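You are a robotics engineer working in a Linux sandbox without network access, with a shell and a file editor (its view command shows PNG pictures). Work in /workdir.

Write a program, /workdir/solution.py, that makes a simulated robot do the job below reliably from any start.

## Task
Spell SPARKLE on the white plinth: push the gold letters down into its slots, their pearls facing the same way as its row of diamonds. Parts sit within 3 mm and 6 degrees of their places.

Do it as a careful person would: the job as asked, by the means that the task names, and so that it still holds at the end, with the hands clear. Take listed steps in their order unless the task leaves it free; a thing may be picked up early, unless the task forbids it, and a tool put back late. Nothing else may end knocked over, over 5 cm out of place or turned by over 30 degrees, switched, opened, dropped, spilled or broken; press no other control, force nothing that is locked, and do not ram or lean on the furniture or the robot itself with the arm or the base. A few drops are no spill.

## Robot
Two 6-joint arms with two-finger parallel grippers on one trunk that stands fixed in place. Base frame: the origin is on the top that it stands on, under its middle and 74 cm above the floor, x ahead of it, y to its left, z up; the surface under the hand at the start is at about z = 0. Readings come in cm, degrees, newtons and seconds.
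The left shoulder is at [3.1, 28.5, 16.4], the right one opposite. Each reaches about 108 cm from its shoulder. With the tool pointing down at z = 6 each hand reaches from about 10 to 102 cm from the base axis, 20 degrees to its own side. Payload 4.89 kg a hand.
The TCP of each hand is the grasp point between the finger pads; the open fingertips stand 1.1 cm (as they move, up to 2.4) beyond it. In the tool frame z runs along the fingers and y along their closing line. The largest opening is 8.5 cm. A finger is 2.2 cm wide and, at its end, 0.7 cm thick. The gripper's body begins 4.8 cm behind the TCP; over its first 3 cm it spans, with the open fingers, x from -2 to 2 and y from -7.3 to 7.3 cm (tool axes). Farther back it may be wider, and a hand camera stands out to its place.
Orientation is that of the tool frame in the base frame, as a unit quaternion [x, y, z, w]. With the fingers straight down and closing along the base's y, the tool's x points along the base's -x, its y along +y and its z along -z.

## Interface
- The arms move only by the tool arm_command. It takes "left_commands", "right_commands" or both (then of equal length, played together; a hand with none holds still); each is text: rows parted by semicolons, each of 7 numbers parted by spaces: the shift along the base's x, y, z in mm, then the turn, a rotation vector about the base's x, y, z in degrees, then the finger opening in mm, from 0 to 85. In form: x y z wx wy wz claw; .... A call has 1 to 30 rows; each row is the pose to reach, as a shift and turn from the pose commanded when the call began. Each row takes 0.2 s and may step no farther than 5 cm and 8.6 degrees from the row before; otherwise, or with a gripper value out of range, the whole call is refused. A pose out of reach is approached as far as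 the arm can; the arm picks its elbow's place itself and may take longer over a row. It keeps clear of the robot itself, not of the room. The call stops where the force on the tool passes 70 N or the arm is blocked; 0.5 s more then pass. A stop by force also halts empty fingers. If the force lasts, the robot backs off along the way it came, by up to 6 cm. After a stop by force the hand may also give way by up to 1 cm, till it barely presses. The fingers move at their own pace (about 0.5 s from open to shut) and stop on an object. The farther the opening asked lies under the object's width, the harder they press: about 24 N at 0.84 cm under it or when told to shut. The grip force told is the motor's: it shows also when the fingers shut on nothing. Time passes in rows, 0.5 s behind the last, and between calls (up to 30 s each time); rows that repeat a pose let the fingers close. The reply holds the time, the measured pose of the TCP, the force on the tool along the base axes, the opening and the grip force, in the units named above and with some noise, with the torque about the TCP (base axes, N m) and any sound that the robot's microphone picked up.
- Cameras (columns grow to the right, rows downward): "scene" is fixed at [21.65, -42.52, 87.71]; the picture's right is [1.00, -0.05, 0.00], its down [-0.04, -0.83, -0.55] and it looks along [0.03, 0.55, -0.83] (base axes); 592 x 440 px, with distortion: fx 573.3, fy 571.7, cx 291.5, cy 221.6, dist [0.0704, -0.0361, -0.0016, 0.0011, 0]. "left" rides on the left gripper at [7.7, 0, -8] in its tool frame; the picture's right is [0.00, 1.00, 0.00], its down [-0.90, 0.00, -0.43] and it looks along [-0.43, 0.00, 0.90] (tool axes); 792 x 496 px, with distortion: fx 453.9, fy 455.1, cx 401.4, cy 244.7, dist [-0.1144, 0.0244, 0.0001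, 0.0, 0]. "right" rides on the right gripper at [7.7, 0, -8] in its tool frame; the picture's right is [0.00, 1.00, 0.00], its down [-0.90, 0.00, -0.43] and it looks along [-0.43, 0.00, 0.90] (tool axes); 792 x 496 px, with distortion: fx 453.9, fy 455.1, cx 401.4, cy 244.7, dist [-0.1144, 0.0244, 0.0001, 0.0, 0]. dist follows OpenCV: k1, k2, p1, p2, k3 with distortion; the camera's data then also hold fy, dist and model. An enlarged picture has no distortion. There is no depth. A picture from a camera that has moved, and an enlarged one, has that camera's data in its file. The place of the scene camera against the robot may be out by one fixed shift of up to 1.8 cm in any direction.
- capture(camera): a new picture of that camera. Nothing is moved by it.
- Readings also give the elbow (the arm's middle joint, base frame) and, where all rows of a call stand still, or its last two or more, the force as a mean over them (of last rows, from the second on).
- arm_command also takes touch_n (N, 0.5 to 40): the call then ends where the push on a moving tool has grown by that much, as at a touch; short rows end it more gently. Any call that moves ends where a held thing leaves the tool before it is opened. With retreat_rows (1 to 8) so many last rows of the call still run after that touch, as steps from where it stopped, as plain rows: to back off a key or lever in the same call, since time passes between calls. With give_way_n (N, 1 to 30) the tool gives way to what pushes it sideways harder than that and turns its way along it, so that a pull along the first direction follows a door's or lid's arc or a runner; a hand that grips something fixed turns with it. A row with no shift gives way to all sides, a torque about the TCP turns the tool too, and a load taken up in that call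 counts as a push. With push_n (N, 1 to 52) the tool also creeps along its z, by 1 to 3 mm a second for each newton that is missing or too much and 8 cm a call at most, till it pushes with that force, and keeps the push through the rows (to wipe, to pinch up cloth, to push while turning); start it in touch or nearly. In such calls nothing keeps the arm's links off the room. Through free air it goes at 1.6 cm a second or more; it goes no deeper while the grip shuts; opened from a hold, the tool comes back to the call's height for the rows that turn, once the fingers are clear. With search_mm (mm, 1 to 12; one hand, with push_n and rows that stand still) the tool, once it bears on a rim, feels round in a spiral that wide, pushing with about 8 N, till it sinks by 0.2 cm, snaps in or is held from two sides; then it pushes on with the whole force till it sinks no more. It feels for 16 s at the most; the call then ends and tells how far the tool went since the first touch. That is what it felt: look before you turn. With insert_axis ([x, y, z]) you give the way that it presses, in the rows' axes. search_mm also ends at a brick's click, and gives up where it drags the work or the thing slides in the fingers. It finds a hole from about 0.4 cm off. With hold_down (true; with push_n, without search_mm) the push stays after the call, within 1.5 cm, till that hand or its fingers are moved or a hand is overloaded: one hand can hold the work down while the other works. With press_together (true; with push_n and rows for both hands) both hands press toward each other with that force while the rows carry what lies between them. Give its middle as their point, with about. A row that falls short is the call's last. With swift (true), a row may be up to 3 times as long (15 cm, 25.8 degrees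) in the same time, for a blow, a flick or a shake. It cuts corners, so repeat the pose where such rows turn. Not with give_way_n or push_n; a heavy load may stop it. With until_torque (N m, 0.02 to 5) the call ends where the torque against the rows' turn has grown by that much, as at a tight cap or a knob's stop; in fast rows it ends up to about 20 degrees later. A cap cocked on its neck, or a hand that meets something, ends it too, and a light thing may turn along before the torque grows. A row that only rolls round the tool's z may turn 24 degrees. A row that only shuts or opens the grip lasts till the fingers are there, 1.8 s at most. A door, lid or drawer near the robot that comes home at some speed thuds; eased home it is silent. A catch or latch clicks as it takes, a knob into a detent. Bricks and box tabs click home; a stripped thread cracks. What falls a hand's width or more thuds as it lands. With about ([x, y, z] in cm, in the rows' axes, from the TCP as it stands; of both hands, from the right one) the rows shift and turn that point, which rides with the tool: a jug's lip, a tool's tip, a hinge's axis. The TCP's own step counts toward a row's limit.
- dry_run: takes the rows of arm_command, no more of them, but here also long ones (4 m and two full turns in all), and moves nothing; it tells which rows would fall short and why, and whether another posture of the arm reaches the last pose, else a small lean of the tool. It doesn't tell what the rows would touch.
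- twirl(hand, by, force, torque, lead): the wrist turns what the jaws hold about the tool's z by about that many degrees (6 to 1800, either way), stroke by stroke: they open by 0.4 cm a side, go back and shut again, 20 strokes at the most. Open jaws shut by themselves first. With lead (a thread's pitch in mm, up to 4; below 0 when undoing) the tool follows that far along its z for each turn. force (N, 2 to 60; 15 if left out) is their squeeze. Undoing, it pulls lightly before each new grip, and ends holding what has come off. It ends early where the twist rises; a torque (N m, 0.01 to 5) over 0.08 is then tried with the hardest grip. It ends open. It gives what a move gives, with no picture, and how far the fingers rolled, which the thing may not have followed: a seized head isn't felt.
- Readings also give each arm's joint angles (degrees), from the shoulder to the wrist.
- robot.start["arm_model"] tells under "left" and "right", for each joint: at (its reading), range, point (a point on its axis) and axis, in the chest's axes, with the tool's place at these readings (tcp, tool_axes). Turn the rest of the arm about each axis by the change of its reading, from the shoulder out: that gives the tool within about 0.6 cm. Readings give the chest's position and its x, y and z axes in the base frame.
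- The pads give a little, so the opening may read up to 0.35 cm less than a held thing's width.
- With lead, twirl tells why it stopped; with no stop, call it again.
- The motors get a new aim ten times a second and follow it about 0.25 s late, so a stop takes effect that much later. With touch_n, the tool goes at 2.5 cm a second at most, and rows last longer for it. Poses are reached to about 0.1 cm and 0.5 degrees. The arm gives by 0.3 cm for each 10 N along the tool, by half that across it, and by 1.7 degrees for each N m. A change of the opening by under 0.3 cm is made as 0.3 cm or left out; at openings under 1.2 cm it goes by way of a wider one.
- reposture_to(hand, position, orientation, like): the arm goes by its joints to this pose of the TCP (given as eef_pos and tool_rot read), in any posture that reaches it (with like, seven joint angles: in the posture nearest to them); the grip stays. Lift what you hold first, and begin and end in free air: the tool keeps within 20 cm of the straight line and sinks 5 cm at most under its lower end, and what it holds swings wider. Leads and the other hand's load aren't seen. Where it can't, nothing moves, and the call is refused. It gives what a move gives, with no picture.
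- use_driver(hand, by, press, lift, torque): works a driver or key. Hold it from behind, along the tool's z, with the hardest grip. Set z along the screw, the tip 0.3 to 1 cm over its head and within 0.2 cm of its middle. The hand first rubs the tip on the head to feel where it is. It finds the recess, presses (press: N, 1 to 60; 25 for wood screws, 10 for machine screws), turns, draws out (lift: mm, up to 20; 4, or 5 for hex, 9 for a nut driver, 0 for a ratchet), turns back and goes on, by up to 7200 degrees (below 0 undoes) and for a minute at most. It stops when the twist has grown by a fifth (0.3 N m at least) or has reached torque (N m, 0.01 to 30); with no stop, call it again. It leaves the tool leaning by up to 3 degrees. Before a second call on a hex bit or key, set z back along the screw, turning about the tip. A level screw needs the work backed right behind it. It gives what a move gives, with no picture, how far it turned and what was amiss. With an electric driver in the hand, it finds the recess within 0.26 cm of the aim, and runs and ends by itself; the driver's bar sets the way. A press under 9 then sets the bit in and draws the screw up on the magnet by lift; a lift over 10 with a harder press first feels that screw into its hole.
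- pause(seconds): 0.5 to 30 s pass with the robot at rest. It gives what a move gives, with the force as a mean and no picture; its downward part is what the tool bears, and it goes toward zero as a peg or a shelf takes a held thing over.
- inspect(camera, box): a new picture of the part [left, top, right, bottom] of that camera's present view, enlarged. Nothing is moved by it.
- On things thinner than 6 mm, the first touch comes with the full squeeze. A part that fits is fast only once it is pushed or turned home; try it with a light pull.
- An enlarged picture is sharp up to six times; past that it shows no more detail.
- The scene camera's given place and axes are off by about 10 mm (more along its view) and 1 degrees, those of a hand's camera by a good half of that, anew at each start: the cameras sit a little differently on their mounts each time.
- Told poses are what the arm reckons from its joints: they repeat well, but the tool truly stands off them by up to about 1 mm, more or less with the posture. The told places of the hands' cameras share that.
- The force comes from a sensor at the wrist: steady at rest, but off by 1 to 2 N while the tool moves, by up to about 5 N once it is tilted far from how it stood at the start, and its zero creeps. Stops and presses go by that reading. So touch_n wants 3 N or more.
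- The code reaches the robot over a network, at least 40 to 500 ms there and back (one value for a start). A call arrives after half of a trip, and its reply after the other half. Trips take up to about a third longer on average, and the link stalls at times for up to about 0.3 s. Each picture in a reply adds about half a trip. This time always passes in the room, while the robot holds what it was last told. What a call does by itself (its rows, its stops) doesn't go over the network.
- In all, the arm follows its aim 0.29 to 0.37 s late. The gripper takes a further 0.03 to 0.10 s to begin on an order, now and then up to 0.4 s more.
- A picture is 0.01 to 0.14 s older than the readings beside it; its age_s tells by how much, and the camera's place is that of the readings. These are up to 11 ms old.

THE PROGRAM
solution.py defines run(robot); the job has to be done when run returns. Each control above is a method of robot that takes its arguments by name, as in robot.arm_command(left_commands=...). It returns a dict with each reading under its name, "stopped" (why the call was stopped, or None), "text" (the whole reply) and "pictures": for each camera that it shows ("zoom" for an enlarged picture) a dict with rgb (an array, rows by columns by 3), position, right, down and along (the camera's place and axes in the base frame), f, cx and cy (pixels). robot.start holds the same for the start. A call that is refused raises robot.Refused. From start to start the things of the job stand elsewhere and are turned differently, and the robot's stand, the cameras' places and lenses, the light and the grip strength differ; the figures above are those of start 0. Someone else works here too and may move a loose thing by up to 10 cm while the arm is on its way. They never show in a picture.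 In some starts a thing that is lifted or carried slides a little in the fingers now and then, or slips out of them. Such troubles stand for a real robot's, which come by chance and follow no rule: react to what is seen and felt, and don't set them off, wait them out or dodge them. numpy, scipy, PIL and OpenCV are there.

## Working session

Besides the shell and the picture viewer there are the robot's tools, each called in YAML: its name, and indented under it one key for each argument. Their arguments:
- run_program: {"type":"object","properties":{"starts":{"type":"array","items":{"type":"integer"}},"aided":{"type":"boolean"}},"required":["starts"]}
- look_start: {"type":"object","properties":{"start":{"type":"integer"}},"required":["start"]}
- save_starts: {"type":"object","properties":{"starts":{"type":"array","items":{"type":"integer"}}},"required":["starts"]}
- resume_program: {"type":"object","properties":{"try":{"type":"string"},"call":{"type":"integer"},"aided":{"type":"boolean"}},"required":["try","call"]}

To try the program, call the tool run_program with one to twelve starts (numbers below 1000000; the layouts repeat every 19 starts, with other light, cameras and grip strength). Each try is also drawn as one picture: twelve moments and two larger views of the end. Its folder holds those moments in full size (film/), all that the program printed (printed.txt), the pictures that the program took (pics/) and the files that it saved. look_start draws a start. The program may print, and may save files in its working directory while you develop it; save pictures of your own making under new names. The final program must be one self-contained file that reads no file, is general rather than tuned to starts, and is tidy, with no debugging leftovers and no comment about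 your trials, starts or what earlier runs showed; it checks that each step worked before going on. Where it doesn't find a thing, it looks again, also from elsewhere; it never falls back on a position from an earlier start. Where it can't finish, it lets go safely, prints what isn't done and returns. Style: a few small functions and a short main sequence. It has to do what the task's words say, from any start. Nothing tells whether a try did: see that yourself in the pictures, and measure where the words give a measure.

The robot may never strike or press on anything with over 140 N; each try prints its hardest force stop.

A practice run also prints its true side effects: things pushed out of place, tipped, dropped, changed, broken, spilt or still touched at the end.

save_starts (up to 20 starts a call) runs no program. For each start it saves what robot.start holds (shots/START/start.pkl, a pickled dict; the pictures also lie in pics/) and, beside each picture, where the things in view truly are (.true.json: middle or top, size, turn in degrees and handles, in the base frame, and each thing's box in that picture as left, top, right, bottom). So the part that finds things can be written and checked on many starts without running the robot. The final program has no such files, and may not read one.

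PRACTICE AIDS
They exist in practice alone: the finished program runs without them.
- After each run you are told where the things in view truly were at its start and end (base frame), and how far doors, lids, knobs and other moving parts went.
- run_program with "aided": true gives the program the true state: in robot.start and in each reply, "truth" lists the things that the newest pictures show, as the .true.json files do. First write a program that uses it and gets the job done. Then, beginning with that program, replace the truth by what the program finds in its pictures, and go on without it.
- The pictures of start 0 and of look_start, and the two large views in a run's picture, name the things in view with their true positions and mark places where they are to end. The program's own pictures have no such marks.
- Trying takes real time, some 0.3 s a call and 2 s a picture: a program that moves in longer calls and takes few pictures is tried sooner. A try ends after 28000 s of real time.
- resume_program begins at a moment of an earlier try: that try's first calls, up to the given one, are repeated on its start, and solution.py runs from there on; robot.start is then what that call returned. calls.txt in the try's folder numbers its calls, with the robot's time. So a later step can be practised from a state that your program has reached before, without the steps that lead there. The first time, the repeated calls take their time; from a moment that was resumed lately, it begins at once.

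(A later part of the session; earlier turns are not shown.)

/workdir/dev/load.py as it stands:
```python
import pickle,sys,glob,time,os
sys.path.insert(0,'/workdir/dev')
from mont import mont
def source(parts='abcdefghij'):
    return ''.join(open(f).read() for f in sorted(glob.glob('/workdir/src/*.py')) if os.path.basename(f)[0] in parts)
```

```bash
cd /workdir; cat src/g_find.py src/h_letters.py
```

```text
# ---------------------------------------------------------------- finding the plinth and the stands

GRAIN = .4
TABLE = np.stack(np.meshgrid(np.arange(-3, 66, GRAIN), np.arange(-50, 83, GRAIN), [0.], indexing="ij"), -1)[:, :, 0]
STANDS = ("stand 1", "stand 2", "stand 3")
DIAMOND_PITCH = 1.5


def plan_view(views, kind):
    """Over the table, at the height of a block's top: above 0 where it is as bright or dark as that top."""
    total, count = np.zeros((2,) + TABLE.shape[:2], np.float32)
    for view in views:
        pixels = view.pixels(TABLE + SIZES[kind][2] * Z)
        seen, light = sample(view.free, pixels) > .99, np.log(sample(view.light, pixels) + 10)
        if seen.any():
            contrast = np.clip(light - np.median(light[seen]), -.9, .6)
            total += seen * (contrast - .15 if kind == "plinth" else -contrast - .3)
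            count += seen
    return total / np.maximum(count, 1)


def match_block(plan, kind):
    """How well a block's top matches a plan view at best, and at which pose."""
    long, wide, high = np.array(SIZES[kind]) / [2, 2, 1]
    grid = np.stack(np.meshgrid(*[np.arange(-52, 53) * GRAIN] * 2, [0.], indexing="ij"), -1)[:, :, 0]
    best = -np.inf, None
    for yaw in range(0, 180, 3):
        x, y, _ = np.moveaxis(np.abs(grid @ turn(yaw * Z)), -1, 0)
        beyond = np.maximum(x - long, y - wide)
        inner, ring = beyond < 0, (beyond > 0) & (beyond < 1.6)
        pattern = inner / inner.sum() - ring / ring.sum()
        if kind == "plinth":
            slots = (y < .5) & (np.abs(x[..., None] - SLOTS).min(-1) < 1.1)
            pattern += .3 * (inner / inner.sum() - slots / slots.sum())
        score = cv2.filter2D(plan, -1, pattern.astype(np.float32), borderType=cv2.BORDER_CONSTANT)
        at = np.unravel_index(score.argmax(), score.shape)
        if score[at] > best[0]:
            best = score[at], pose(TABLE[at] + high * Z, turn(yaw * Z))
    return best


def find_stands(cell, views):
    plan, stands = plan_view(views, "stand"), {}
    for name in STANDS:
        score, frame = match_block(plan, "stand")
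        frame, share, _ = fit(views, name, frame, (1, .6, .3), ON_TABLE, boxes_but(cell.things, *STANDS))
        plan[length(TABLE - frame[:3, 3]) < 11] = -.3
        if score + share > .8:
            stands[name] = frame
    cell.things = {name: frame for name, frame in cell.things.items() if name not in STANDS} | stands


def seated(cell):
    """The letters that are known to stand in their slots."""
    misses = {name: mismatch(cell.things[name], cell.slot(name)) for name in WORD if name in cell.things}
    return [name for name, (distance, angle) in misses.items() if distance < .3 and angle < 6]


def move_plinth(cell, frame):
    """Note a new pose of the plinth, with the letters in it. Its front stays the side that it was."""
    yaw = heading(frame)
    if "plinth" in cell.things and frame[:3, 0] @ cell.things["plinth"][:3, 0] < 0:
        yaw += 180
    letters = seated(cell)
    cell.things["plinth"] = pose([*frame[:2, 3], SIZES["plinth"][2]], turn(yaw * Z))
    cell.things.update({letter: cell.slot(letter) for letter in letters})


def fit_plinth(cell, view, start, spread=ON_TABLE):
    """The plinth's pose in a view, near the given one; None unless its edges, its ends too, are there."""
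    riders = seated(cell)
    boxes = boxes_but(cell.things, "plinth", *riders) + [box_of(cell.held[hand][0], cell.load(hand)) for hand in cell.held]
    frame, share, _ = fit([view], "plinth", start, (1, .6, .3, .15, .1), spread, boxes, riders=riders)
    points, _, misses, trust = find_edges(view, "plinth", frame, .3, boxes + [box_of(name, frame @ SEATS[name]) for name in riders])
    ends = (trust * (np.abs(misses) < 2))[np.abs(place(inverse(frame), points)[:, 0]) > 17.9]
    return frame if share > .55 and ends.sum() > .35 * (len(ends) - 3) else None


def spot_plinth(cell, view, spread=ON_TABLE):
    """The plinth's pose, wherever it is in a view, or None."""
    known, matched = cell.things["plinth"], match_block(plan_view([view], "plinth"), "plinth")[1]
    if matched[:3, 0] @ known[:3, 0] < 0:
        matched = matched @ ABOUT_FACE
    starts = [known] + [matched @ pose(shift * X) for shift in (0, -5, 5, -10, 10)]
    return next((frame for start in starts if (frame := fit_plinth(cell, view, start, spread)) is not None), None)


def relocate_plinth(cell):
    for side in (Z, Z + .6 * X, Z - .6 * Y, Z + .6 * Y):
        view = look(cell, cell.free_hands(), cell.things["plinth"][:3, 3], 40, towards(side))
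        frame = spot_plinth(cell, view) if view else None
        if frame is not None:
            return move_plinth(cell, frame)
    raise Trouble("the plinth was not found")


def solve_mount(views, frames):
    """The camera's true place on its hand, the plinth's pose and the pixels that stay unexplained."""
    found = [find_edges(view, "plinth", frame, .1) for view, frame in zip(views, frames)]
    x, y, _ = np.mean([frame[:3, 3] for frame in frames], 0)
    mount, plinth = np.eye(4), pose([x, y, SIZES["plinth"][2]], turn(heading(frames[0]) * Z))
    for _ in range(5):
        rows, misses = [], []
        for view, frame, (points, gradient, miss, _) in zip(views, frames, found):
            camera = view.told @ mount
            now = place(plinth @ inverse(frame), points)
            local, slope = place(inverse(camera), now), gradient @ view.camera[:3, :3]
            local *= place(inverse(view.camera), points)[:, 2:] / local[:, 2:]
            misses.append(miss - dot(slope, local - place(inverse(view.camera), points)))
            rows.append(np.c_[motion_rows(now, slope @ camera[:3, :3].T, plinth[:3, 3]),
                              -motion_rows(local, slope, 0), np.ones(len(now))])
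        rows, misses, trust = np.vstack(rows), np.concatenate(misses), np.concatenate([f[3] for f in found])
        step = robust_step(rows, misses, trust, np.r_[ON_TABLE, 2, 2, 2, 2, 2, 2, .5])
        plinth, mount = moved_about(plinth, step, plinth[:3, 3]), mount @ nudge(step[6:])
    return mount, plinth, np.percentile(np.abs(misses - rows @ step)[trust > .5], 90)


def calibrate(cell, hand):
    """Learn how a camera sits on its hand from four views in which the plinth stood still."""
    views, frames = [], []
    for along, side, roll, distance in 3 * [(-10, Z, X, 24), (8, Z - .8 * Y, -X, 34), (10, Z, Y, 24), (-8, Z + .8 * Y, X, 34)]:
        plinth = cell.things["plinth"]
        view = look(cell, [hand], place(plinth, [along * X])[0], distance, towards(plinth[:3, :3] @ side),
                    plinth[:3, :3] @ roll * (.4 if plinth[0, 0] > 0 else -.4))
        frame = spot_plinth(cell, view, FREE) if view else None
        if frame is None:
            continue
        views, frames = views[-3:] + [view], frames[-3:] + [frame]
        move_plinth(cell, frame)
        if len(views) == 4:
            mount, plinth, miss = solve_mount(views, frames)
            if miss < 1.5:
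                cell.mount[hand] = mount
                move_plinth(cell, plinth)
                return
    raise Trouble(f"the {hand} camera found no steady plinth")


def diamond_evidence(view, plinth, side, boxes):
    """Above 0 if this long side of the plinth is silvery and repeats at the diamonds' pitch, below 0 if it is plain."""
    x, z = np.meshgrid(np.arange(-16.5, 16.5, .05), np.arange(-2.35, -.6, .05))
    points = place(plinth, np.stack([x, 0 * x + side * SIZES["plinth"][1] / 2, z], -1))
    seen = view.sees(points[::11].reshape(-1, 3), boxes).reshape(-1, x.shape[1]).all(0)
    if seen.sum() * .05 < 4 * DIAMOND_PITCH:
        return 0
    light, warmth = sample(view.light, view.pixels(points)) + 10, sample(view.warmth, view.pixels(points))
    ripple = np.clip(np.log(light / ndimage.gaussian_filter1d(light, 6)), -.08, .08) * ndimage.minimum_filter1d(seen, 30)

    def power(waves):
        return (np.abs(ripple @ np.exp(2j * np.pi * np.outer(x[0], waves) / DIAMOND_PITCH))**2).mean(1) + 1e-9

    rhythm = np.median(np.log(power([1, 2, 3, 4]) / power([1.3, 1.5, 1.7, 2.3, 2.5, 2.7, 3.3, 3.5, 3.7]))) - 1.7
    return rhythm + np.clip(1 - 25 * np.median((warmth / light)[:, seen]), -1.5, 1.5)


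def find_front(cell):
    """Turn the plinth's frame so that its diamonds face the way of a letter's pearls."""
    evidence = 0
    for count, (along, side) in enumerate(product((0, -9, 9, 0), (-1, 1))):
        plinth = cell.things["plinth"]
        view = look(cell, cell.free_hands(), place(plinth, [(along, 3.5 * side, -1.4)])[0], 24,
                    towards(side * plinth[:3, 1] + .8 * Z))
        plinth = spot_plinth(cell, view) if view else None
        if plinth is not None:
            move_plinth(cell, plinth)
            evidence -= side * diamond_evidence(view, plinth, side, boxes_but(cell.things, "plinth"))
        if count and abs(evidence) > 2.5:
            cell.things["plinth"] = cell.things["plinth"] @ (ABOUT_FACE if evidence < 0 else np.eye(4))
            cell.front_known = True
            return
    raise Trouble("the diamonds were not seen")


# ---------------------------------------------------------------- finding the letters

ATTITUDES = Rotation.random(3000, random_state=0).as_matrix()


def blocks(things):
    return [box_of(name, frame) for name, frame in things.items() if name not in STROKES]


def gold_at(views, points, things):
    """How surely each point is gold in all the views that show it."""
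    total, count = np.zeros((2, len(points)))
    for view in views:
        pixels = view.pixels(points)
        seen = (sample(view.free, pixels) > .99) & ~hidden(view.eye, points, blocks(things))
        total, count = total + seen * sample(view.gold, pixels), count + seen
    return np.where(count > 1, 1 - (count - total) / np.sqrt(count + 1e-9), 0)


def unexplained(points, things, margin):
    """Whether points lie clear of all known letters."""
    gaps = [letter_gap(name, place(inverse(frame), points)) for name, frame in things.items() if name in STROKES]
    return np.min(gaps + [np.full(len(points), np.inf)], 0) > margin


def settle(core, rotations, centres, pull):
    """One step of many poses of a set of points, each point drawn by the pull where it is."""
    arms = core @ np.swapaxes(rotations, 1, 2)
    pulls = pull(arms + centres[:, None])
    torque = np.cross(core, pulls @ rotations).sum(1)
    twist = torque @ inverse(dot(core, core).sum() * np.eye(3) - core.T @ core)
    return rotations @ turn(np.degrees(1.6 * twist)), centres + 1.6 * pulls.mean(1), dot(pulls, pulls).mean(1)


def guess_letters(views, spot, things):
    """Letters and poses that fill the gold round a spot, best first."""
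    step = .25
    grid = np.stack(np.meshgrid(*[np.arange(-28, 29) * step] * 3, indexing="ij"), -1) + spot
    points = grid.reshape(-1, 3)
    solid = ((gold_at(views, points, things) > .6) & (points[:, 2] > 0)).reshape(grid.shape[:3])
    body = grid[solid & (length(grid - spot) < 6)]
    body = body[unexplained(body, things, .6)]
    if len(body) < 100:
        return []
    depth = step * (ndimage.distance_transform_edt(~solid) - ndimage.distance_transform_edt(solid)) + .45
    slope = unit(np.stack(np.gradient(ndimage.gaussian_filter(depth, 1)), -1))
    pulls = (-np.clip(depth, 0, 1.5)[..., None] * slope).reshape(-1, 3)

    def pull(at):
        return pulls[np.clip(((at - points[0]) / step + .5).astype(int), 0, 56) @ [57 * 57, 57, 1]]

    body = body[np.linspace(0, len(body) - 1, 120).astype(int)]
    near = cdist(body, body) < np.linspace(3, 7, 6).repeat(20).reshape(6, 20).T.reshape(-1, 1)
    seeds, guesses = near @ body / near.sum(1)[:, None], []
    for letter in STROKES:
        middle = letter_core(letter).mean(0)
        rotations, centres = ATTITUDES, np.resize(seeds, (len(ATTITUDES), 3))
        for rounds, keep in ((4, 500), (8, 60), (20, 60)):
            for _ in range(rounds):
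                rotations, centres, strain = settle(letter_core(letter) - middle, rotations, centres, pull)
            cover = np.exp(-2 * letter_gap(letter, (body - centres[:, None]) @ rotations + middle)).mean(1)
            scores = cover * np.exp(-6 * strain)
            best = np.argsort(-scores)[:keep]
            rotations, centres, scores = rotations[best], centres[best], scores[best]
        for k, frame in enumerate(pose(centres, rotations) @ pose(-middle)):
            if k == 0 or (dot(rotations[:k], rotations[k]).sum(1) < 2.9).all():
                guesses.append((scores[k], letter, frame))
    return sorted(guesses, key=lambda guess: -guess[0])


def pearl_evidence(views, letter, frame, boxes):
    """Above 0 if the views show pearls on the letter's front and none on its back."""
    evidence = 0
    for view in views:
        facing = unit(view.eye - frame[:3, 3]) @ frame[:3, 1]
        lines = [upright(spaced(a, b, .07), .55 * np.sign(facing)) for a, b in segments(letter)]
        points = place(frame, np.vstack([line[line[:, 2] > .8] for line in lines]))
        light, seen = np.log(sample(view.light, view.pixels(points)) + 10), view.sees(points, boxes)
        if abs(facing) > .3 and seen.sum() > 30:
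            ripple = np.median(np.abs(ndimage.gaussian_filter1d(light, 1) - ndimage.gaussian_filter1d(light, 4))[seen])
            evidence -= facing * np.clip(np.log(ripple / .013 + 1e-9), -1.5, 1.5)
    return evidence


def rate(views, letter, frame, things):
    """Fit a letter; gives a score from its edges and from the gold that it explains, the share of edges and the pose."""
    boxes = boxes_but(things)
    frame, share, _ = fit(views, letter, frame, (.5, .3, .15, .1), FREE, boxes)
    area = 0
    for view in views:
        mask = silhouette(view, letter, frame) * view.free
        for name in things.keys() & STROKES.keys():
            mask[silhouette(view, name, things[name]) > 0] = 0
        area += (mask * (2 * view.gold - 1)).sum() / view.scale(frame[:3, 3])**2 / len(views)
    return share + area / 25 + .05 * np.tanh(pearl_evidence(views, letter, frame, boxes)), share, letter, frame


def laid_flat(frame):
    """The nearest pose in which a letter lies on its face or its back on the table."""
    back = np.copysign(1, frame[2, 1]) * Z
    up = unit(np.cross(frame[:3, 0], back) + frame[:3, 2] * (X + Y))
    return pose([*place(frame, [2.4 * Z])[0, :2], .68], np.array([np.cross(back, up), back, up]).T) @ pose(-2.4 * Z)


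def recognise(views, spot, things):
    """The likeliest letter at a spot, its pose and whether the views leave no doubt; None if there is none."""
    guesses = [guess[1:] for guess in guess_letters(views, spot, things)[:6]]
    guesses += [(letter, laid_flat(frame)) for letter, frame in guesses if abs(frame[2, 1]) > .6]
    rated = [rate(views, letter, frame, things) for letter, frame in guesses]
    if not rated:
        return None
    frame = max(rated, key=lambda item: item[0])[3]
    rated += [rate(views, letter, start, things) for letter in STROKES for start in (frame, frame @ ABOUT_FACE)]
    rated.sort(key=lambda item: -item[0])
    score, share, letter, frame = rated[0]
    rival = next(item[0] for item in rated if item[2] != letter or letter in WORD and mismatch(item[3], frame)[1] > 30)
    return letter, frame, share > .75 and score > rival + .05


def examine(cell, spot, views):
    """Take close views of a spot, adding to those at hand, until its letter is known; False if that fails."""
    normal = 0 * Y
    for _ in range(7):
        around = spot + 3.5 * np.vstack([np.eye(3), -X, -Y])
        near = [view for view in views if length(view.eye - spot) < 43 and view.sees(around).sum() > 3][-4:]
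        if len(near) > 2:
            found = recognise(near, spot, cell.things)
            if found is None:
                return False
            letter, frame, sure = found
            if sure:
                cell.things[letter] = frame
                return True
            normal = frame[:3, 1]
        taken = np.reshape([unit(view.eye - spot) for view in near], (-1, 3))

        def dislike(sides):
            height = np.abs(sides[:, 2] - (.75 if near else 1))
            return 3 * height + 3 * np.maximum(sides @ taken.T - .6, 0).sum(1) - 2 * np.abs(sides @ normal)

        views += filter(None, [look(cell, cell.free_hands(), spot, 25, dislike)])
    return False


def find_letters(cell, views):
    """Forget the letters that the views do not show, and examine the gold that no letter explains."""
    for letter in cell.things.keys() & STROKES.keys():
        if (gold_at(views, place(cell.things[letter], letter_core(letter)), cell.things) > .3).mean() < .6:
            del cell.things[letter]
    points = np.vstack([TABLE[16:-10, 12:-12].reshape(-1, 3) + z * Z for z in np.arange(.7, 8, 1.4)])
    points, close_views = points[gold_at(views, points, cell.things) > .5], []
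    for _ in range(14):
        rest = points[unexplained(points, cell.things, 1.3)][:4000]
        crowds = cdist(rest, rest) < 3
        if crowds.sum(1).max(initial=0) < 10 or cell.things.keys() | {held[0] for held in cell.held.values()} >= STROKES.keys():
            break
        spot = rest[crowds[crowds.sum(1).argmax()]].mean(0)
        if not examine(cell, spot, close_views):
            points = points[length(points - spot) > 4]


def survey(cell):
    """Look over the whole table and note where everything is."""
    first = cell.dice.uniform(0, 180) if cell.mount else 0
    views = [look(cell, cell.free_hands(), np.array([32, y, 0]), 48, towards(bearing(azimuth, 72)))
             for k, y in enumerate((-20, 0, 22, 44, 62)) for azimuth in (first + 180 * k, first + 180 * (k + 1))]
    views = list(filter(None, views))
    move_plinth(cell, match_block(plan_view(views, "plinth"), "plinth")[1])
    if len(cell.mount) == len(HANDS):
        relocate_plinth(cell)
    for hand in HANDS:
        if hand not in cell.mount:
            calibrate(cell, hand)
    for view in views:
        view.camera = view.told @ cell.mount[view.hand]
    find_stands(cell, views)
    if not cell.front_known:
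        find_front(cell)
    find_letters(cell, views)
    cell.unsure = False
```

```bash
cd /workdir; cat src/i_grips.py src/j_do.py
```

```text
# ---------------------------------------------------------------- choosing grips
# A grip is the tool's pose in the letter's frame, with the width between the pads.

HANDOVER_COST = 1.0
LEANS = [(0, 1.1, 0), (0, .5, .12), (20, .7, .2), (35, .3, .3), (50, 0, .45)]  # lean, place of the pads' corner, cost


def face_grips(letter):
    """Grips on a letter's front and back, from any side, each with its width and a cost."""
    strokes, tip = upright(np.vstack([spaced(a, b, .3) for a, b in segments(letter)])), fingertip(1.2)
    bar = upright(spaced(np.array([-2.2, .2]), np.array([2.2, .2]), .3))
    for angle, x, z in product(range(0, 360, 15), np.arange(-2.1, 2.2, .7), np.arange(.5, 5.6, .7)):
        grip = pose((x, -.1, z), turn(angle * Y)) @ pose(-tip * Z)
        points, foot = place(inverse(grip), strokes)[:, ::2], place(inverse(grip), bar)[:, ::2]
        held = points[(np.abs(points - [0, tip - 1.8]) < [.95, 1.65]).all(1)]
        if len(held) > 6 and min(points[:, 1].min() - .5, foot[:, 1].min() - 1.4) > -4.2:
            on_bar = (np.abs(foot - [0, tip - 1.9]) < [1.5, 2.3]).all(1).any()
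            middle = held.mean(0)
            cost = .9 / np.sqrt(len(held)) + .2 / length(held.std(0)) + .15 * abs(middle[0]) + .05 * abs(middle[1] - 1)
            yield grip, 1.2 + .15 * on_bar, cost + .2 * on_bar - .3


def edge_grips(letter):
    """Grips on two opposite edges of a letter, from its front or its back."""
    rim = np.vstack([border(outline, .25) for outline, _ in prisms(letter)])
    points, normals = upright(rim[letter_gap(letter, upright(rim[:, 0] + .2 * rim[:, 1])) > .12]).swapaxes(0, 1)
    flat = ((normals @ normals.T > .999) & (cdist(points, points) < .7)).sum(1) > 2
    apart = points[:, None] - points
    square = np.minimum(dot(unit(apart), normals[:, None]), -dot(unit(apart), normals))
    for i, j in np.argwhere((square > .985) & (length(apart) > .8) & (length(apart) < 7.25)):
        width, across, middle = length(apart[i, j]), unit(apart[i, j]), (points[i] + points[j]) / 2
        cost = 0 if abs(width - 4.4) < .02 and middle[2] < .5 else .15 if flat[i] and flat[j] else .45
        cost += 12 * (1 - square[i, j]) + .03 * length(middle - 2.5 * Z) + .3 * (width > 6.5)
        for side, depth, (lean, aside, extra) in product((Y, -Y), (.45, .25), LEANS):
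            corner = pose(middle, np.array([np.cross(across, side), across, side]).T) @ pose((aside, 0, depth), turn(-lean * Y))
            grip = corner @ pose((-1.1, 0, -fingertip(width)))
            if thing_gap(letter, np.eye(4), hands_at(grip, [width + .15, width + PLAY])).min() > 0:
                yield grip, width, cost + extra + .45 - depth


@cache
def grips_of(letter):
    """Arrays of grips, widths and costs: the best of each group of like grips, both ways round."""
    best = {}
    for grip, width, cost in sorted([*face_grips(letter), *edge_grips(letter)], key=lambda item: item[2]):
        group = np.r_[grip[:3, 3] * [.8, 5, .8], 8 * grip[:3, 2], 2 * np.abs(grip[:3, 1]), width]
        best.setdefault(tuple(np.round(group)), (grip, width, cost))
    grips, widths, costs = map(np.array, zip(*best.values()))
    return np.concatenate([grips, grips @ ABOUT_FACE]), np.tile(widths, 2), np.tile(costs, 2)


def on_faces(grips):
    return np.abs(grips[..., 1, 1]) > .9


def lifted(frame, tools, gripper):
    """Tool poses raised until both the gripper and its letter, now at that frame, are clear of the clutter."""
    rise = CLUTTER + 1 - (place(frame, LETTER_BALLS[:, :3])[:, 2] - LETTER_BALLS[:, 3]).min()
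    return raised(pose(rise * Z) @ tools, gripper)


def reach_costs(cell, hand, letter, frame, grips, widths):
    """How awkward it is to take a letter from a pose, or to leave it there, with each grip."""
    costs, tools = np.full(len(grips), np.inf), frame @ grips
    some = np.flatnonzero((tools[:, 2, 2] < -.3) & np.isfinite(joints_for(hand, tools)[:, 0]))
    if not len(some):
        return costs
    tools, wide, shut = tools[some], hands_at(np.eye(4), widths[some] + PLAY), hands_at(np.eye(4), widths[some])
    others = {name: at for name, at in cell.things.items() if name != letter and length(at[:3, 3] - frame[:3, 3]) < 40}
    empty = np.array([tools, backed(tools, 2), backed(tools, 4.5), backed(tools), raised(backed(tools), wide)])
    loaded = np.array([tools, pose(3 * Z) @ tools, lifted(frame, tools, shut)])
    gap = np.minimum(things_gap(others | {letter: frame}, moved_balls(empty, wide)).min(0),
                     things_gap(others, moved_balls(loaded, shut)).min(0))
    joints = joints_for(hand, np.concatenate([empty[[4, 3, 0]], loaded[1:]]))
    keep = (gap > .1) & (room_gap(moved_balls(tools, shut), 0) > .12) & (np.abs(np.diff(joints, axis=0)).max((0, 2)) < 45)
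    some, gap, joints, wide = some[keep], gap[keep], joints[:, keep], wide[keep]
    if len(some):
        room = np.min([clearance(hand, posture, wide, floor) for posture, floor in zip(joints, (CLUTTER, -9, -9, -9, CLUTTER - 1))], 0)
        limits = np.minimum(joints - JOINT_LOW, JOINT_HIGH - joints).min((0, 2))
        penalty = 1.5 * np.maximum(.55 - gap, 0) + np.maximum(.8 - room, 0) + np.maximum(.3 - limits / 40, 0)
        costs[some] = np.where(room > 0, penalty + .4 * (1 + tools[keep, 2, 2]) + .05 * effort(HOME[hand], joints[0]), np.inf)
    return costs


def insert_costs(cell, hand, letter, grips, widths):
    costs, some = np.full(len(grips), np.inf), on_faces(grips) & (grips[:, 2, 2] < -.65)
    costs[some] = reach_costs(cell, hand, letter, cell.slot(letter), grips[some], widths[some]) + 1 + grips[some, 2, 2]
    return costs


def onward_costs(cell, hand, letter, grips, widths):
    """The cost of getting from each of a hand's grips into the slot, by way of the other hand if need be."""
    theirs, their_widths, costs = grips_of(letter)
    costs = costs + insert_costs(cell, OTHER[hand], letter, theirs, their_widths) + HANDOVER_COST
    best = np.minimum(insert_costs(cell, hand, letter, grips, widths), 3.5 * HANDOVER_COST)
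    mine = hands_at(grips, widths + PLAY / 2)
    for k in np.argsort(costs)[:50]:
        some = best > costs[k]
        if some.any():
            gap = ball_gap(mine[some], hands_at(theirs[k], [their_widths[k] + PLAY / 2])[0])
            best[some] = np.minimum(best[some], np.where(gap > .6, costs[k] + .4 * np.maximum(1.3 - gap, 0), np.inf))
    return best


def plan_pick(cell, letter):
    """The cost, the hand, the grip and its width for the best way to pick up a letter."""
    frame, (grips, widths, costs) = cell.things[letter], grips_of(letter)
    others = {name: at for name, at in cell.things.items() if name != letter}
    rising = [moved_balls(pose(rise * Z) @ frame, np.insert(letter_core(letter), 3, .3, axis=1)) for rise in (.8, 1.6, 3, 5)]
    covered = things_gap(others, np.vstack(rising)) < 0
    plans = [(np.inf, None, None, None)]
    for hand in HANDS:
        total = shuffled(cell, costs + reach_costs(cell, hand, letter, frame, grips, widths)) + 2 * covered
        some = np.argsort(total)[:min(200, np.isfinite(total).sum())]
        if len(some):
            total = total[some] + onward_costs(cell, hand, letter, grips[some], widths[some])
            plans.append((total.min(), hand, grips[some[total.argmin()]], widths[some[total.argmin()]]))
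    return min(plans, key=lambda plan: plan[0])


def find_meeting(cell, giver, grip, width):
    """A pose of the held letter at which the other hand can take it with this grip, or None."""
    taker, hold = OTHER[giver], cell.held[giver][1]
    frames = pose(cell.dice.uniform((30, -10, 17), (52, 35, 27), (4 * len(ATTITUDES), 3)), np.tile(ATTITUDES, (4, 1, 1)))
    mine = joints_for(giver, frames @ np.array([hold, backed(hold)])[:, None])
    theirs = joints_for(taker, frames @ np.array([grip, backed(grip)])[:, None])
    costs = .3 * effort(cell.joints(giver), mine).mean(0) + .3 * effort(HOME[taker], theirs).mean(0) + .03 * frames[:, 2, 3]
    costs += 2 * np.maximum(frames[:, 2] @ hold[:, 2], frames[:, 2] @ grip[:, 2])
    some = np.argsort(costs)[:min(150, np.isfinite(costs).sum())]
    for k in some:
        if np.abs(np.diff(mine[:, k], axis=0)).max() < 30 and np.abs(np.diff(theirs[:, k], axis=0)).max() < 30:
            gaps = [clearance(giver, mine[:, k], gripper_balls(cell, giver), others=np.vstack(arm_balls(taker, theirs[0, k]))),
                    clearance(taker, theirs[:, k], hand_balls(round(width + PLAY, 1)), others=np.vstack(arm_balls(giver, mine[0, k])))]
            if np.min(gaps) > 1.5:
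                return frames[k]
    return None


def plan_handover(cell, giver):
    """The other hand's grip on the held letter, its width, and where the letter is to be for that."""
    (letter, hold), opening = cell.held[giver], cell.opening(giver)
    grips, widths, costs = (part[on_faces(grips_of(letter)[0])] for part in grips_of(letter))
    mine = np.vstack([*hands_at(hold, [opening]), *hands_at(np.array([backed(hold, back) for back in (0, 2, 4)]), [opening + PLAY] * 3)])
    gap = np.min([ball_gap(hands_at(backed(grips, back), widths + play), mine)
                  for back, play in ((0, 0), (0, PLAY), (2, PLAY), (4, PLAY))], 0)
    grips, widths, costs, gap = (part[gap > .3] for part in (grips, widths, costs, gap))
    if len(grips):
        costs = costs + onward_costs(cell, OTHER[giver], letter, grips, widths) + .6 * np.maximum(1 - gap, 0)
    for k in np.argsort(shuffled(cell, costs))[:12]:
        frame = find_meeting(cell, giver, grips[k], widths[k])
        if frame is not None:
            return grips[k], widths[k], frame
    raise Trouble(f"the hands cannot pass {letter}")


# ---------------------------------------------------------------- the steps

IN_HAND = (1, .3, 1, 3, 10, 3)


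def measure_hold(cell, hand, views):
    """Note how a letter lies in the fingers; it may have slid or turned between them."""
    (letter, grip), tool, best = cell.held[hand], cell.tool(hand), Fit(None, 0, -1)
    for drop, angle in product((0, 1), (0, -12, 12, -25, 25, -45, 45)):
        start = pose(-drop * Z) @ tool @ pose(1.5 * Z, turn(angle * Y)) @ pose(-1.5 * Z) @ inverse(grip)
        found = fit(views, letter, start, (.8, .5, .3, .15, .1, .1), IN_HAND, boxes_but(cell.things), tool[:3, :3])
        if found.matched * found.share > 1.3 * best.matched * best.share - 1e-9 and found.matched > best.matched:
            best = found
        if best.share > .75:
            break
    if best.share < .45:
        raise Trouble(f"{letter} is not seen in the {hand} hand")
    cell.held[hand] = letter, inverse(best.frame) @ tool


def close_on(cell, hand, letter, width):
    set_claw(cell, hand, 0)
    if abs(cell.opening(hand) - width) > .45:
        cell.unsure = True
        raise Trouble(f"the {hand} hand did not get a proper grip on {letter}")


def pick(cell, letter, hand, grip, width):
    frame, cell.claw[hand] = cell.things[letter], min(width + PLAY, 8.5)
    tool, gripper = frame @ grip, gripper_balls(cell, hand)
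    travel(cell, hand, raised(backed(tool), gripper), then=[tool, lifted(frame, tool, gripper)])
    feel(cell, hand, backed(tool))
    view = take_view(cell, hand, frame[:3, 3])
    seen, share, _ = fit([view], letter, frame, (.5, .3, .15, .1), (.3, .3, 1e-4, 1e-4, 1e-4, 3), boxes_but(cell.things, letter))
    if share < .4 or mismatch(seen, frame)[0] > .5:
        cell.unsure = True
        del cell.things[letter]
        raise Trouble(f"{letter} is not where it was")
    del cell.things[letter]
    slide(cell, hand, backed(seen @ grip))
    feel(cell, hand, seen @ grip)
    close_on(cell, hand, letter, width)
    cell.held[hand] = letter, inverse(seen) @ cell.tool(hand)
    feel(cell, hand, pose(2 * Z) @ cell.tool(hand), 15)
    withdraw(cell, hand)
    if not on_faces(grip):
        measure_hold(cell, hand, [take_view(cell, hand, cell.tool(hand)[:3, 3])])


def fetch(cell):
    """Pick up the first letter that is easy to get, or else the least hard one."""
    plans = []
    for letter in WORD:
        if letter in cell.things and letter not in seated(cell):
            plans.append((*plan_pick(cell, letter), letter))
            if plans[-1][0] < 2.3:
                break
    cost, hand, grip, width, letter = min(plans, key=lambda plan: plan[0], default=[np.inf] * 5)
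    if cost == np.inf:
        cell.unsure = True
        raise Trouble("no letter can be picked up")
    pick(cell, letter, hand, grip, width)


def hand_over(cell, giver):
    taker, (letter, hold) = OTHER[giver], cell.held[giver]
    grip, width, frame = plan_handover(cell, giver)
    travel(cell, giver, frame @ hold)
    cell.claw[taker] = width + PLAY
    travel(cell, taker, backed(frame @ grip), shoo=False)
    measure_hold(cell, giver, [take_view(cell, hand, frame[:3, 3]) for hand in HANDS])
    distance, angle = mismatch(cell.load(giver), frame)
    if distance > .6 or angle > 7:
        raise Trouble(f"{letter} has shifted in the {giver} hand")
    frame = cell.load(giver)
    slide(cell, taker, backed(frame @ grip))
    feel(cell, taker, frame @ grip)
    close_on(cell, taker, letter, width)
    cell.held = {taker: (letter, inverse(frame) @ cell.tool(taker))}
    withdraw(cell, giver)


def sight_slot(cell, hand, watchers):
    """Measure the plinth and the held letter in the same pictures, so that the arms' errors drop out."""
    letter, frame = cell.held[hand][0], cell.load(hand)
    views = [take_view(cell, camera, frame[:3, 3]) for camera in (*watchers, hand)]
    boxes = boxes_but(cell.things, "plinth") + [box_of(letter, frame)]
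    plinth = fit_plinth(cell, views[0], cell.things["plinth"])
    if plinth is None:
        cell.unsure = True
        raise Trouble("the plinth is not where it was")
    move_plinth(cell, plinth)
    for view in views[1:]:
        seen = fit([view], "plinth", plinth, (.3, .15, .1), (.1, .1, 1e-4, 1e-4, 1e-4, .3), boxes)[0]
        view.camera = plinth @ inverse(seen) @ view.camera
    measure_hold(cell, hand, views)


def over_slot(cell, hand, height):
    letter, grip = cell.held[hand]
    return pose(height * Z) @ cell.slot(letter) @ grip


def insertable(cell, hand):
    letter, grip = cell.held[hand]
    return np.isfinite(insert_costs(cell, hand, letter, grip[None], np.array([cell.opening(hand)]))[0])


def insert(cell, hand):
    letter = cell.held[hand][0]
    slot = cell.slot(letter)
    travel(cell, hand, raised(over_slot(cell, hand, 0), gripper_balls(cell, hand)), then=[over_slot(cell, hand, 0)])
    sides = [towards(side * slot[:3, 1] + .7 * Z) for side in (-1, 1)]
    view = look(cell, [OTHER[hand]], slot[:3, 3] + 5 * Z, 28, lambda ways: np.minimum(sides[0](ways), sides[1](ways)), shoo=False)
    watchers = [view.hand] if view else []
    sight_slot(cell, hand, watchers)
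    if not insertable(cell, hand):
        raise Trouble(f"{letter} has turned in the {hand} hand")
    slide(cell, hand, raised(over_slot(cell, hand, 0), gripper_balls(cell, hand)))
    feel(cell, hand, over_slot(cell, hand, 2.2))
    for attempt in range(4):
        sight_slot(cell, hand, watchers)
        aside = pose(cell.dice.normal(size=3) * (X + Y) * .1 * (attempt > 1))
        slide(cell, hand, aside @ over_slot(cell, hand, 1.8), .5)
        slide(cell, hand, aside @ over_slot(cell, hand, -.6), .15, touch_n=8)
        sight_slot(cell, hand, watchers)
        distance, angle = mismatch(cell.load(hand), cell.slot(letter))
        if distance < .25 and angle < 4:
            cell.things[letter], cell.held = cell.slot(letter), {}
            return withdraw(cell, hand)
        slide(cell, hand, pose((2.2 - cell.load(hand)[2, 3] + slot[2, 3]) * Z) @ cell.tool(hand), .5)
    raise Trouble(f"{letter} does not go into its slot")


def put_down(cell, hand):
    """Lower the held letter onto a free part of the table and let go."""
    spots = cell.dice.uniform((35, -10, 3), (55, 45, 3), (200, 3))
    spot = spots[np.minimum(things_gap(cell.things, np.insert(spots, 3, 0, axis=1)[:, None]), 12).argmax()]
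    tool = pose(spot, np.diag([-1, 1, -1]))
    travel(cell, hand, raised(tool, gripper_balls(cell, hand)))
    slide(cell, hand, pose(-2 * Z) @ tool, .3, touch_n=4)
    cell.held, cell.unsure = {}, True
    withdraw(cell, hand)


def check_word(cell):
    """Look at the plinth from both sides; True if every letter stands in its slot."""
    plinth = cell.things["plinth"]
    views = [look(cell, HANDS, plinth[:3, 3] + 2 * Z, 38, towards(side * plinth[:3, 1] + Z)) for side in (-1, 1)]
    views = list(filter(None, views))
    for view in views:
        seen = fit_plinth(cell, view, plinth)
        if seen is None:
            cell.unsure = True
            raise Trouble("the plinth is not where it was")
        view.camera = plinth @ inverse(seen) @ view.camera
    for letter in WORD:
        frame, share, _ = fit(views, letter, cell.slot(letter), (.3, .15, .1), IN_HAND, boxes_but(cell.things, letter), plinth[:3, :3])
        cell.things[letter] = frame
        if share < .5 or letter not in seated(cell):
            del cell.things[letter]
            cell.unsure = True
    return not cell.unsure


def clear_hands(cell):
    """Take each hand out of the clutter and away from the other one."""
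    for hand in cell.free_hands() + list(cell.held):
        gripper, other = (moved_balls(cell.tool(h), gripper_balls(cell, h)) for h in (hand, OTHER[hand]))
        if room_gap(gripper, CLUTTER) < 0 or ball_gap(gripper, other) < 1:
            withdraw(cell, hand)


def advance(cell, stuck):
    """Take the next step; True once the word stands complete."""
    clear_hands(cell)
    holder = next(iter(cell.held), None)
    if holder and stuck:
        put_down(cell, holder)
    elif cell.unsure:
        survey(cell)
    elif holder:
        (insert if insertable(cell, holder) else hand_over)(cell, holder)
    elif len(seated(cell)) < len(WORD):
        fetch(cell)
    else:
        return check_word(cell)
    return False


def leave(cell):
    clear_hands(cell)
    for hand in list(cell.held):
        put_down(cell, hand)
    for hand in 2 * HANDS:
        with suppress(NoWay):
            follow(cell, hand, find_route(cell, hand, HOME[hand]))


def run(robot):
    cell, done, steps_in_hand = Cell(robot, robot.start), False, 0
    while not done and cell.setbacks < 20:
        try:
            done = advance(cell, stuck=steps_in_hand > 7)
        except (Trouble, robot.Refused) as trouble:
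            print("Setback:", trouble)
            cell.setbacks += 1
        steps_in_hand = steps_in_hand + 1 if cell.held else 0
    try:
        leave(cell)
    except (Trouble, robot.Refused) as trouble:
        print("Could not park the arms:", trouble)
    print(f"{WORD} stands complete." if done else f"Not done: {[letter for letter in WORD if letter not in seated(cell)]}")
```

```bash
cd /workdir; cat dev/common.py dev/x_debug.py dev/t_all.py dev/t_w.py dev/edit.py; ls runs | tail -20
```

```text
from load import *
exec(source('abcdefghijk'))
def loadrun(d):
    L=pickle.load(open(d+'/log.pkl','rb')); out=[]; M=pickle.load(open(d+'/mount.pkl','rb'))
    for tag,v,tr in L:
        v=View(**v,distance=0); v.distance={'survey':48,'cal':30,'side':24,'sidez':24}.get(tag[0],22); v.camera=v.told@M[v.hand]
        if tag[0] in('near','zoom'): v.distance=length(v.eye-tr[tag[1]]['centre'])
        out.append((tag,v,tr))
    return out
def truth_blocks(tr):
    return {n:pose(np.array(t['centre'])+t['size'][2]/2*Z,turn(t['yaw']*Z)) for n,t in tr.items() if len(n)>1}
def overlay(view,letter,frame,r=5.5,out=300):
    c=view.pixels(box_of(letter,frame)[0][:3,3]); s=out/(2*r*view.scale(frame[:3,3]))
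    M=np.array([[s,0,out/2-s*c[0]],[0,s,out/2-s*c[1]]]); im=cv2.warpAffine(view.rgb[:,:,::-1],M,(out,out),flags=cv2.INTER_CUBIC)
    p,g,m,t=find_edges(view,letter,frame,.1)
    for (u,v),tt,mm in zip(view.pixels(p)@M[:,:2].T+M[:,2],t,m): cv2.circle(im,(int(u),int(v)),1,(0,255,0) if tt>.5 and abs(mm)<1.5 else (255,0,255),-1)
    return im
def mkview(d):
    d=dict(d); rgb=cv2.imdecode(d.pop('png'),1); return View(rgb=rgb,**d)
def loadlog(r):
    r=glob.glob('/workdir/runs/'+r)[0]
    return pickle.load(open(r+'/log.pkl','rb'))
def mkcell(st):
    c=Cell(None,st['now'])
    for k,v in st.items():
        if k!='now': setattr(c,k,v.copy() if isinstance(v,dict) else v)
    return c
def mosaic(views,z=0,x=(-20,85),y=(-70,110),g=.2):
    G=np.stack(np.meshgrid(np.arange(x[1],x[0],-g),np.arange(y[1],y[0],-g),[z],indexing='ij'),-1)[:,:,0]
    S=[]
    for v in views:
        p=v.pixels(G); im=sample(v.smooth,p); im[sample(v.free,p)<.99]=np.nan; S.append(im)
    import warnings; warnings.simplefilter('ignore')
    im=np.nan_to_num(np.nanmedian(S,0)).astype(np.uint8)[:,:,::-1].copy()
    for yy in range(-60,111,10):
        u=int((y[1]-yy)/g); cv2.line(im,(u,0),(u,8),(0,255,255),1); cv2.putText(im,str(yy),(u-10,20),0,.35,(0,255,255))
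    for xx in range(-10,81,10):
        u=int((x[1]-xx)/g); cv2.line(im,(0,u),(8,u),(0,255,255),1); cv2.putText(im,str(xx),(10,u+4),0,.35,(0,255,255))
    return im
import json
def layout(s):
    T={}
    for f in glob.glob(f'/workdir/shots/{s}/pics/*.true.json')+glob.glob(f'/workdir/shots/{s+19}/pics/*.true.json'):
        for t in json.load(open(f))['things']:
            T[t['name'][5].upper() if t['name'].startswith('gold') else 'plinth' if 'plinth' in t['name'] else 'stand %d'%(t['centre'][1]>15)]=t
    th=truth_blocks(T)
    for n,t in T.items():
        if len(n)>1: continue
        R=turn(t['yaw']*Z); c=np.array(t['centre'])
        if t['tilt']<5: pass
        elif c[2]<.65: R=R@turn(-92*X); c[2]=.62
        elif c[2]<.75: R=R@turn(90*X)
        else: continue
        th[n]=pose(c,R)@pose(-2.4*Z)
    return th
def why(cell,letter):
  frame=cell.things[letter]; grips,widths,c=grips_of(letter)
  for hand in HANDS:
    tools=frame@grips; wide,shut=hands_at(np.eye(4),widths+PLAY),hands_at(np.eye(4),widths)
    ok=(tools[:,2,2]<-.3)&(room_gap(moved_balls(tools,shut),0)>.12); n0=ok.sum()
    ok&=things_gap(cell.things,moved_balls(tools,wide))>.1; n1=ok.sum()
    j=joints_for(hand,tools); ok&=np.isfinite(j[:,0]); print(letter,hand,'table',n0,'things',n1,'ik',ok.sum())
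    R=[]
    for k in np.flatnonzero(ok):
        foot,upper,fore,end=arm_balls(hand,j[k]); g=moved_balls(tools[k],wide[k]); front,links=np.vstack([end,g]),np.vstack([upper,fore,end])
        o=arm_balls(OTHER[hand],HOME[hand])[0]
        gaps=[room_gap(links,8)-.5,ball_gap(np.vstack([links,g]),POST)-1,ball_gap(np.vstack([links,g]),o[:4])-1,ball_gap(g,foot)-2,ball_gap(end,foot)-2,ball_gap(front,upper)-2,ball_gap(g[-5:],fore[3:])-1]
        R.append((min(gaps),np.round(gaps,1),j[k].round(),tools[k,:3,2].round(2),widths[k].round(1),c[k].round(2),np.isfinite(joints_for(hand,np.array([backed(tools[k]),raised(backed(tools[k]),wide[k]),lifted(frame,tools[k],shut[k])]))[:,0])))
    for r in sorted(R,key=lambda r:-r[0])[:6]: print('   ',*r[1:])
def edges_pic(view,name,frame,reach=.3,boxes=(),zoom=1):
    im=cv2.resize(view.rgb[:,:,::-1],None,fx=zoom,fy=zoom,interpolation=cv2.INTER_CUBIC).copy()
    p,g,m,t=find_edges(view,name,frame,reach,boxes)
    for (u,v),tt,mm in zip((view.pixels(p)+.5)*zoom,t,m): cv2.circle(im,(int(u),int(v)),2,(0,255,0) if tt>.5 and abs(mm)<1.5 else (255,0,255),-1)
    return im
def grid(ims,cols,path='/workdir/v/m.png'):
    h=max(i.shape[0] for i in ims); w=max(i.shape[1] for i in ims)
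    ims=[np.pad(i,((0,h-i.shape[0]),(0,w-i.shape[1]),(0,0))) for i in ims]; ims+=[ims[0]*0]*(-len(ims)%cols)
    cv2.imwrite(path,np.vstack([np.hstack(ims[k:k+cols]) for k in range(0,len(ims),cols)]))
def views_of(L,calls): return [(mkview(e[3]),mkcell(e[4]),e[5]) for e in L if e[0]=='view' and e[1] in calls]
def crop_pic(view,name,frame,boxes=(),r=6,out=380):
    c=view.pixels(box_of(name,frame)[0][:3,3]); s=min(out/(2*r*view.scale(box_of(name,frame)[0][:3,3])),5)
    M=np.array([[s,0,out/2-s*c[0]],[0,s,out/2-s*c[1]]]); im=cv2.warpAffine(view.rgb[:,:,::-1],M,(out,out),flags=cv2.INTER_CUBIC)
    p,g,m,t=find_edges(view,name,frame,.1,boxes)
    for (u,v),tt,mm,gg in zip(view.pixels(p)@M[:,:2].T+M[:,2],t,m,g): cv2.circle(im,(int(u),int(v)),1,(0,255,0) if tt>.5 and abs(mm)<.7+.05*length(gg) else (255,0,255) if tt<=.5 else (0,0,255),-1)
    return im
def gaps_of(hand,joints,gripper,floor=CLUTTER,others=None):
    foot,upper,fore,end=arm_balls(hand,joints); g=moved_balls(skeleton(hand,joints)[-1],gripper); front,links=np.concatenate([end,g],-2),np.concatenate([upper,fore,end],-2)
    o=arm_balls(OTHER[hand],HOME[hand])[0]; al=np.concatenate([links,g],-2)
    d=dict(room=room_gap(g,floor),links=room_gap(links,8)-.5,post=ball_gap(al,POST)-1,ofoot=ball_gap(al,o[:4])-1,own=ball_gap(front,np.concatenate([foot,upper],-2))-2,fore=ball_gap(g[...,-5:,:],fore[...,3:,:])-1)
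    if others is not None: d['others']=ball_gap(al,others)-1
    return {k:np.round(v,1).tolist() for k,v in d.items()}
def states(L,name): return [(e[1],mkcell(e[3]),e[4]) for e in L if e[0]=='state' and e[2]==name]
def held_pose(c,h): return c.load(h)


# ================================================================ DEBUG
import pickle,time,traceback
LOG=[];TRUTH={};CALLS=[0];DEPTH=[0];STACK=[]
def _short(t): return t['name'][5].upper() if t['name'].startswith('gold') else ('plinth' if 'plinth' in t['name'] else 'stand %d'%(t['centre'][1]>15))
class Spy:
    def __init__(s,r): s.r=r; s.start=r.start; s.t=0
    def __getattr__(s,n):
        def f(**k):
            CALLS[0]+=1
            try: out=getattr(s.r,n)(**k)
            except s.r.Refused as e: say('REFUSED',e,k); raise
            s.t=out.get('t',s.t)
            if n=='arm_command':
                s.last=out
                if out['stopped']: say('STOP',out['stopped'],[np.round(out[h+'_contact_force'],1).tolist() for h in HANDS])
            for t in out.get('truth',[]): TRUTH[_short(t)]=t
            return out
        return f if n!='Refused' else s.r.Refused
OUT=open('trace.txt','w')
_print=print
def print(*a,**k):
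    _print(*a,file=OUT,flush=True)
    if str(a[0]).startswith(('Not','SPARKLE','Trace','Could')): _print(*a)
def say(*a): print('%4d %6.1f'%(CALLS[0],ROBOT.t),' '*DEPTH[0],*a,flush=True)
def show(v):
    if isinstance(v,np.ndarray) and v.shape==(4,4): return 'P(%s r%s)'%(np.round(v[:3,3],2).tolist(),np.round(Rotation.from_matrix(v[:3,:3]).as_rotvec(degrees=True),1).tolist())
    if isinstance(v,np.ndarray): return str(np.round(v,2).tolist()) if v.size<8 else 'arr'
    if isinstance(v,(float,np.floating)): return '%.2f'%v
    if isinstance(v,(tuple,list)): return '('+' '.join(show(x) for x in v)+')' if len(v)<8 and not any(isinstance(x,View) for x in v) else '[%d]'%len(v)
    if isinstance(v,(Cell,View,dict)) or callable(v): return '.'
    return str(v)
def state(c): return dict(now={k:v for k,v in c.now.items() if k not in('pictures','truth')},claw=dict(c.claw),things=dict(c.things),held=dict(c.held),mount=dict(c.mount),front_known=c.front_known,unsure=c.unsure,setbacks=c.setbacks)
def trace(name,enter=True,after=None):
    f=globals()[name]
    def g(*a,**k):
        if enter: say('>',name,*[show(x) for x in a if not isinstance(x,Cell)])
        if enter and a and isinstance(a[0],Cell): LOG.append(('state',CALLS[0],name,state(a[0]),[x for x in a[1:] if isinstance(x,(str,float,np.ndarray))]))
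        DEPTH[0]+=1; STACK.append(name); t0=time.process_time()
        try: out=f(*a,**k)
        finally: DEPTH[0]-=1; STACK.pop()
        if after: after(a,out,time.process_time()-t0)
        return out
    globals()[name]=g
def res(name): return lambda a,out,dt: say('=',name,show(out),'cpu %.1f'%dt)
def versus(name,frame):
    c=box_of(name,frame)[0]; out='%s at %s yaw %.1f tilt %.0f'%(name,np.round(c[:3,3],2).tolist(),heading(frame),np.degrees(np.arccos(np.clip(frame[2,2],-1,1))))
    t=TRUTH.get(name)
    return out+(' | true %s %s %s'%(t['centre'],t['yaw'],t['tilt']) if t else '')
def _view(a,v,dt):
    d={k:getattr(v,k) for k in ('hand','lens','bend','told','camera','robot','distance')}; d['png']=cv2.imencode('.png',v.rgb)[1]
    LOG.append(('view',CALLS[0],tuple(STACK),d,state(a[0]),dict(TRUTH)))
def _things(a,o,dt):
    for n,f in a[0].things.items(): say('  ',versus(n,f))
def _held(a,o,dt): say('  held',versus(a[0].held[a[1]][0],a[0].load(a[1])),'grip',show(a[0].held[a[1]][1]),'open',a[0].opening(a[1]))
def _fit(a,o,dt):
    if STACK[-1:] and STACK[-1] in('pick','measure_hold','sight_slot','check_word','find_stands','fit_plinth'): say('  fit',a[1],'share %.2f moved %.2f %.1f'%(o[1],*mismatch(o[0],a[2])))
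def _play(a,o,dt):
    if not o and not a[0].now['stopped']: say('SHORT',show(a[2][-1]),a[0].now['text'])
def _run(robot,_run=run):
    global ROBOT
    ROBOT=Spy(robot)
    for n in ('pick','hand_over','insert','put_down','fetch','calibrate','find_front','relocate_plinth','check_word','leave','sight_slot','find_stands'): trace(n)
    trace('survey',after=_things); trace('examine',after=res('examine')); trace('take_view',False,_view); trace('measure_hold',after=_held)
    trace('fit',False,_fit); trace('play',False,_play); trace('fit_plinth',False)
    trace('close_on',False,lambda a,o,dt:say('  closed',a[0].opening(a[1]),'want',show(a[3])))
    trace('solve_mount',False,lambda a,o,dt:say('  mount',show(o)))
    trace('plan_pick',False,lambda a,o,dt:say('  plan',a[1],show(o),'cpu %.1f'%dt))
    for n in ('recognise','diamond_evidence','plan_handover')+EXTRA: trace(n,False,res(n))
    try: _run(ROBOT)
    except Exception: print(traceback.format_exc())
    say('END cpu %.0f'%time.process_time())
    pickle.dump(LOG,open('log.pkl','wb'))
EXTRA=()
run=_run
exec(open('/workdir/dev/common.py').read())
if __name__=='__main__':
  for l in WORD: g,w,c=grips_of(l); print(l,len(g),end=' ')
  print()
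  for s in map(int,sys.argv[1:]):
    st=pickle.load(open('/workdir/shots/%s/start.pkl'%s,'rb')); cell=Cell(None,st); cell.things=layout(s); print(s,end=': ')
    for l in WORD:
        if l not in cell.things: print(l,'?',end='  '); continue
        cost,h,g,w=plan_pick(cell,l); print(l,'%.1f'%cost,h and h[0],'' if not h else '%.1f/%.0f'%(w,np.degrees(np.arccos(-(cell.things[l]@g)[2,2]))),end='  ')
        if not h: print(); why(cell,l)
    print(flush=True)
exec(open('/workdir/dev/common.py').read())
for a in sys.argv[1:]:
    s,l=int(a[:-1]),a[-1]
    st=pickle.load(open('/workdir/shots/%s/start.pkl'%s,'rb')); cell=Cell(None,st); cell.things=layout(s); print(a,cell.things[l][:3].round(2).tolist()); why(cell,l)
def edit(f,*pairs):
    f='/workdir/src/'+f; s=open(f).read()
    for a,b in pairs:
        assert s.count(a)>=1,(f,a); s=s.replace(a,b)
    open(f,'w').write(s)
def between(f,a,b,new):
    f='/workdir/src/'+f; s=open(f).read(); i=s.index(a); j=s.index(b,i) if b else len(s)
    open(f,'w').write(s[:i]+new+s[j:])
003_start13
004_start0
005_start0
006_start0
007_start10
007_start12
007_start18
007_start2
008_start2
009_start3
009_start4
010_start0
010_start1
010_start12
010_start2
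010_start3
010_start7
```

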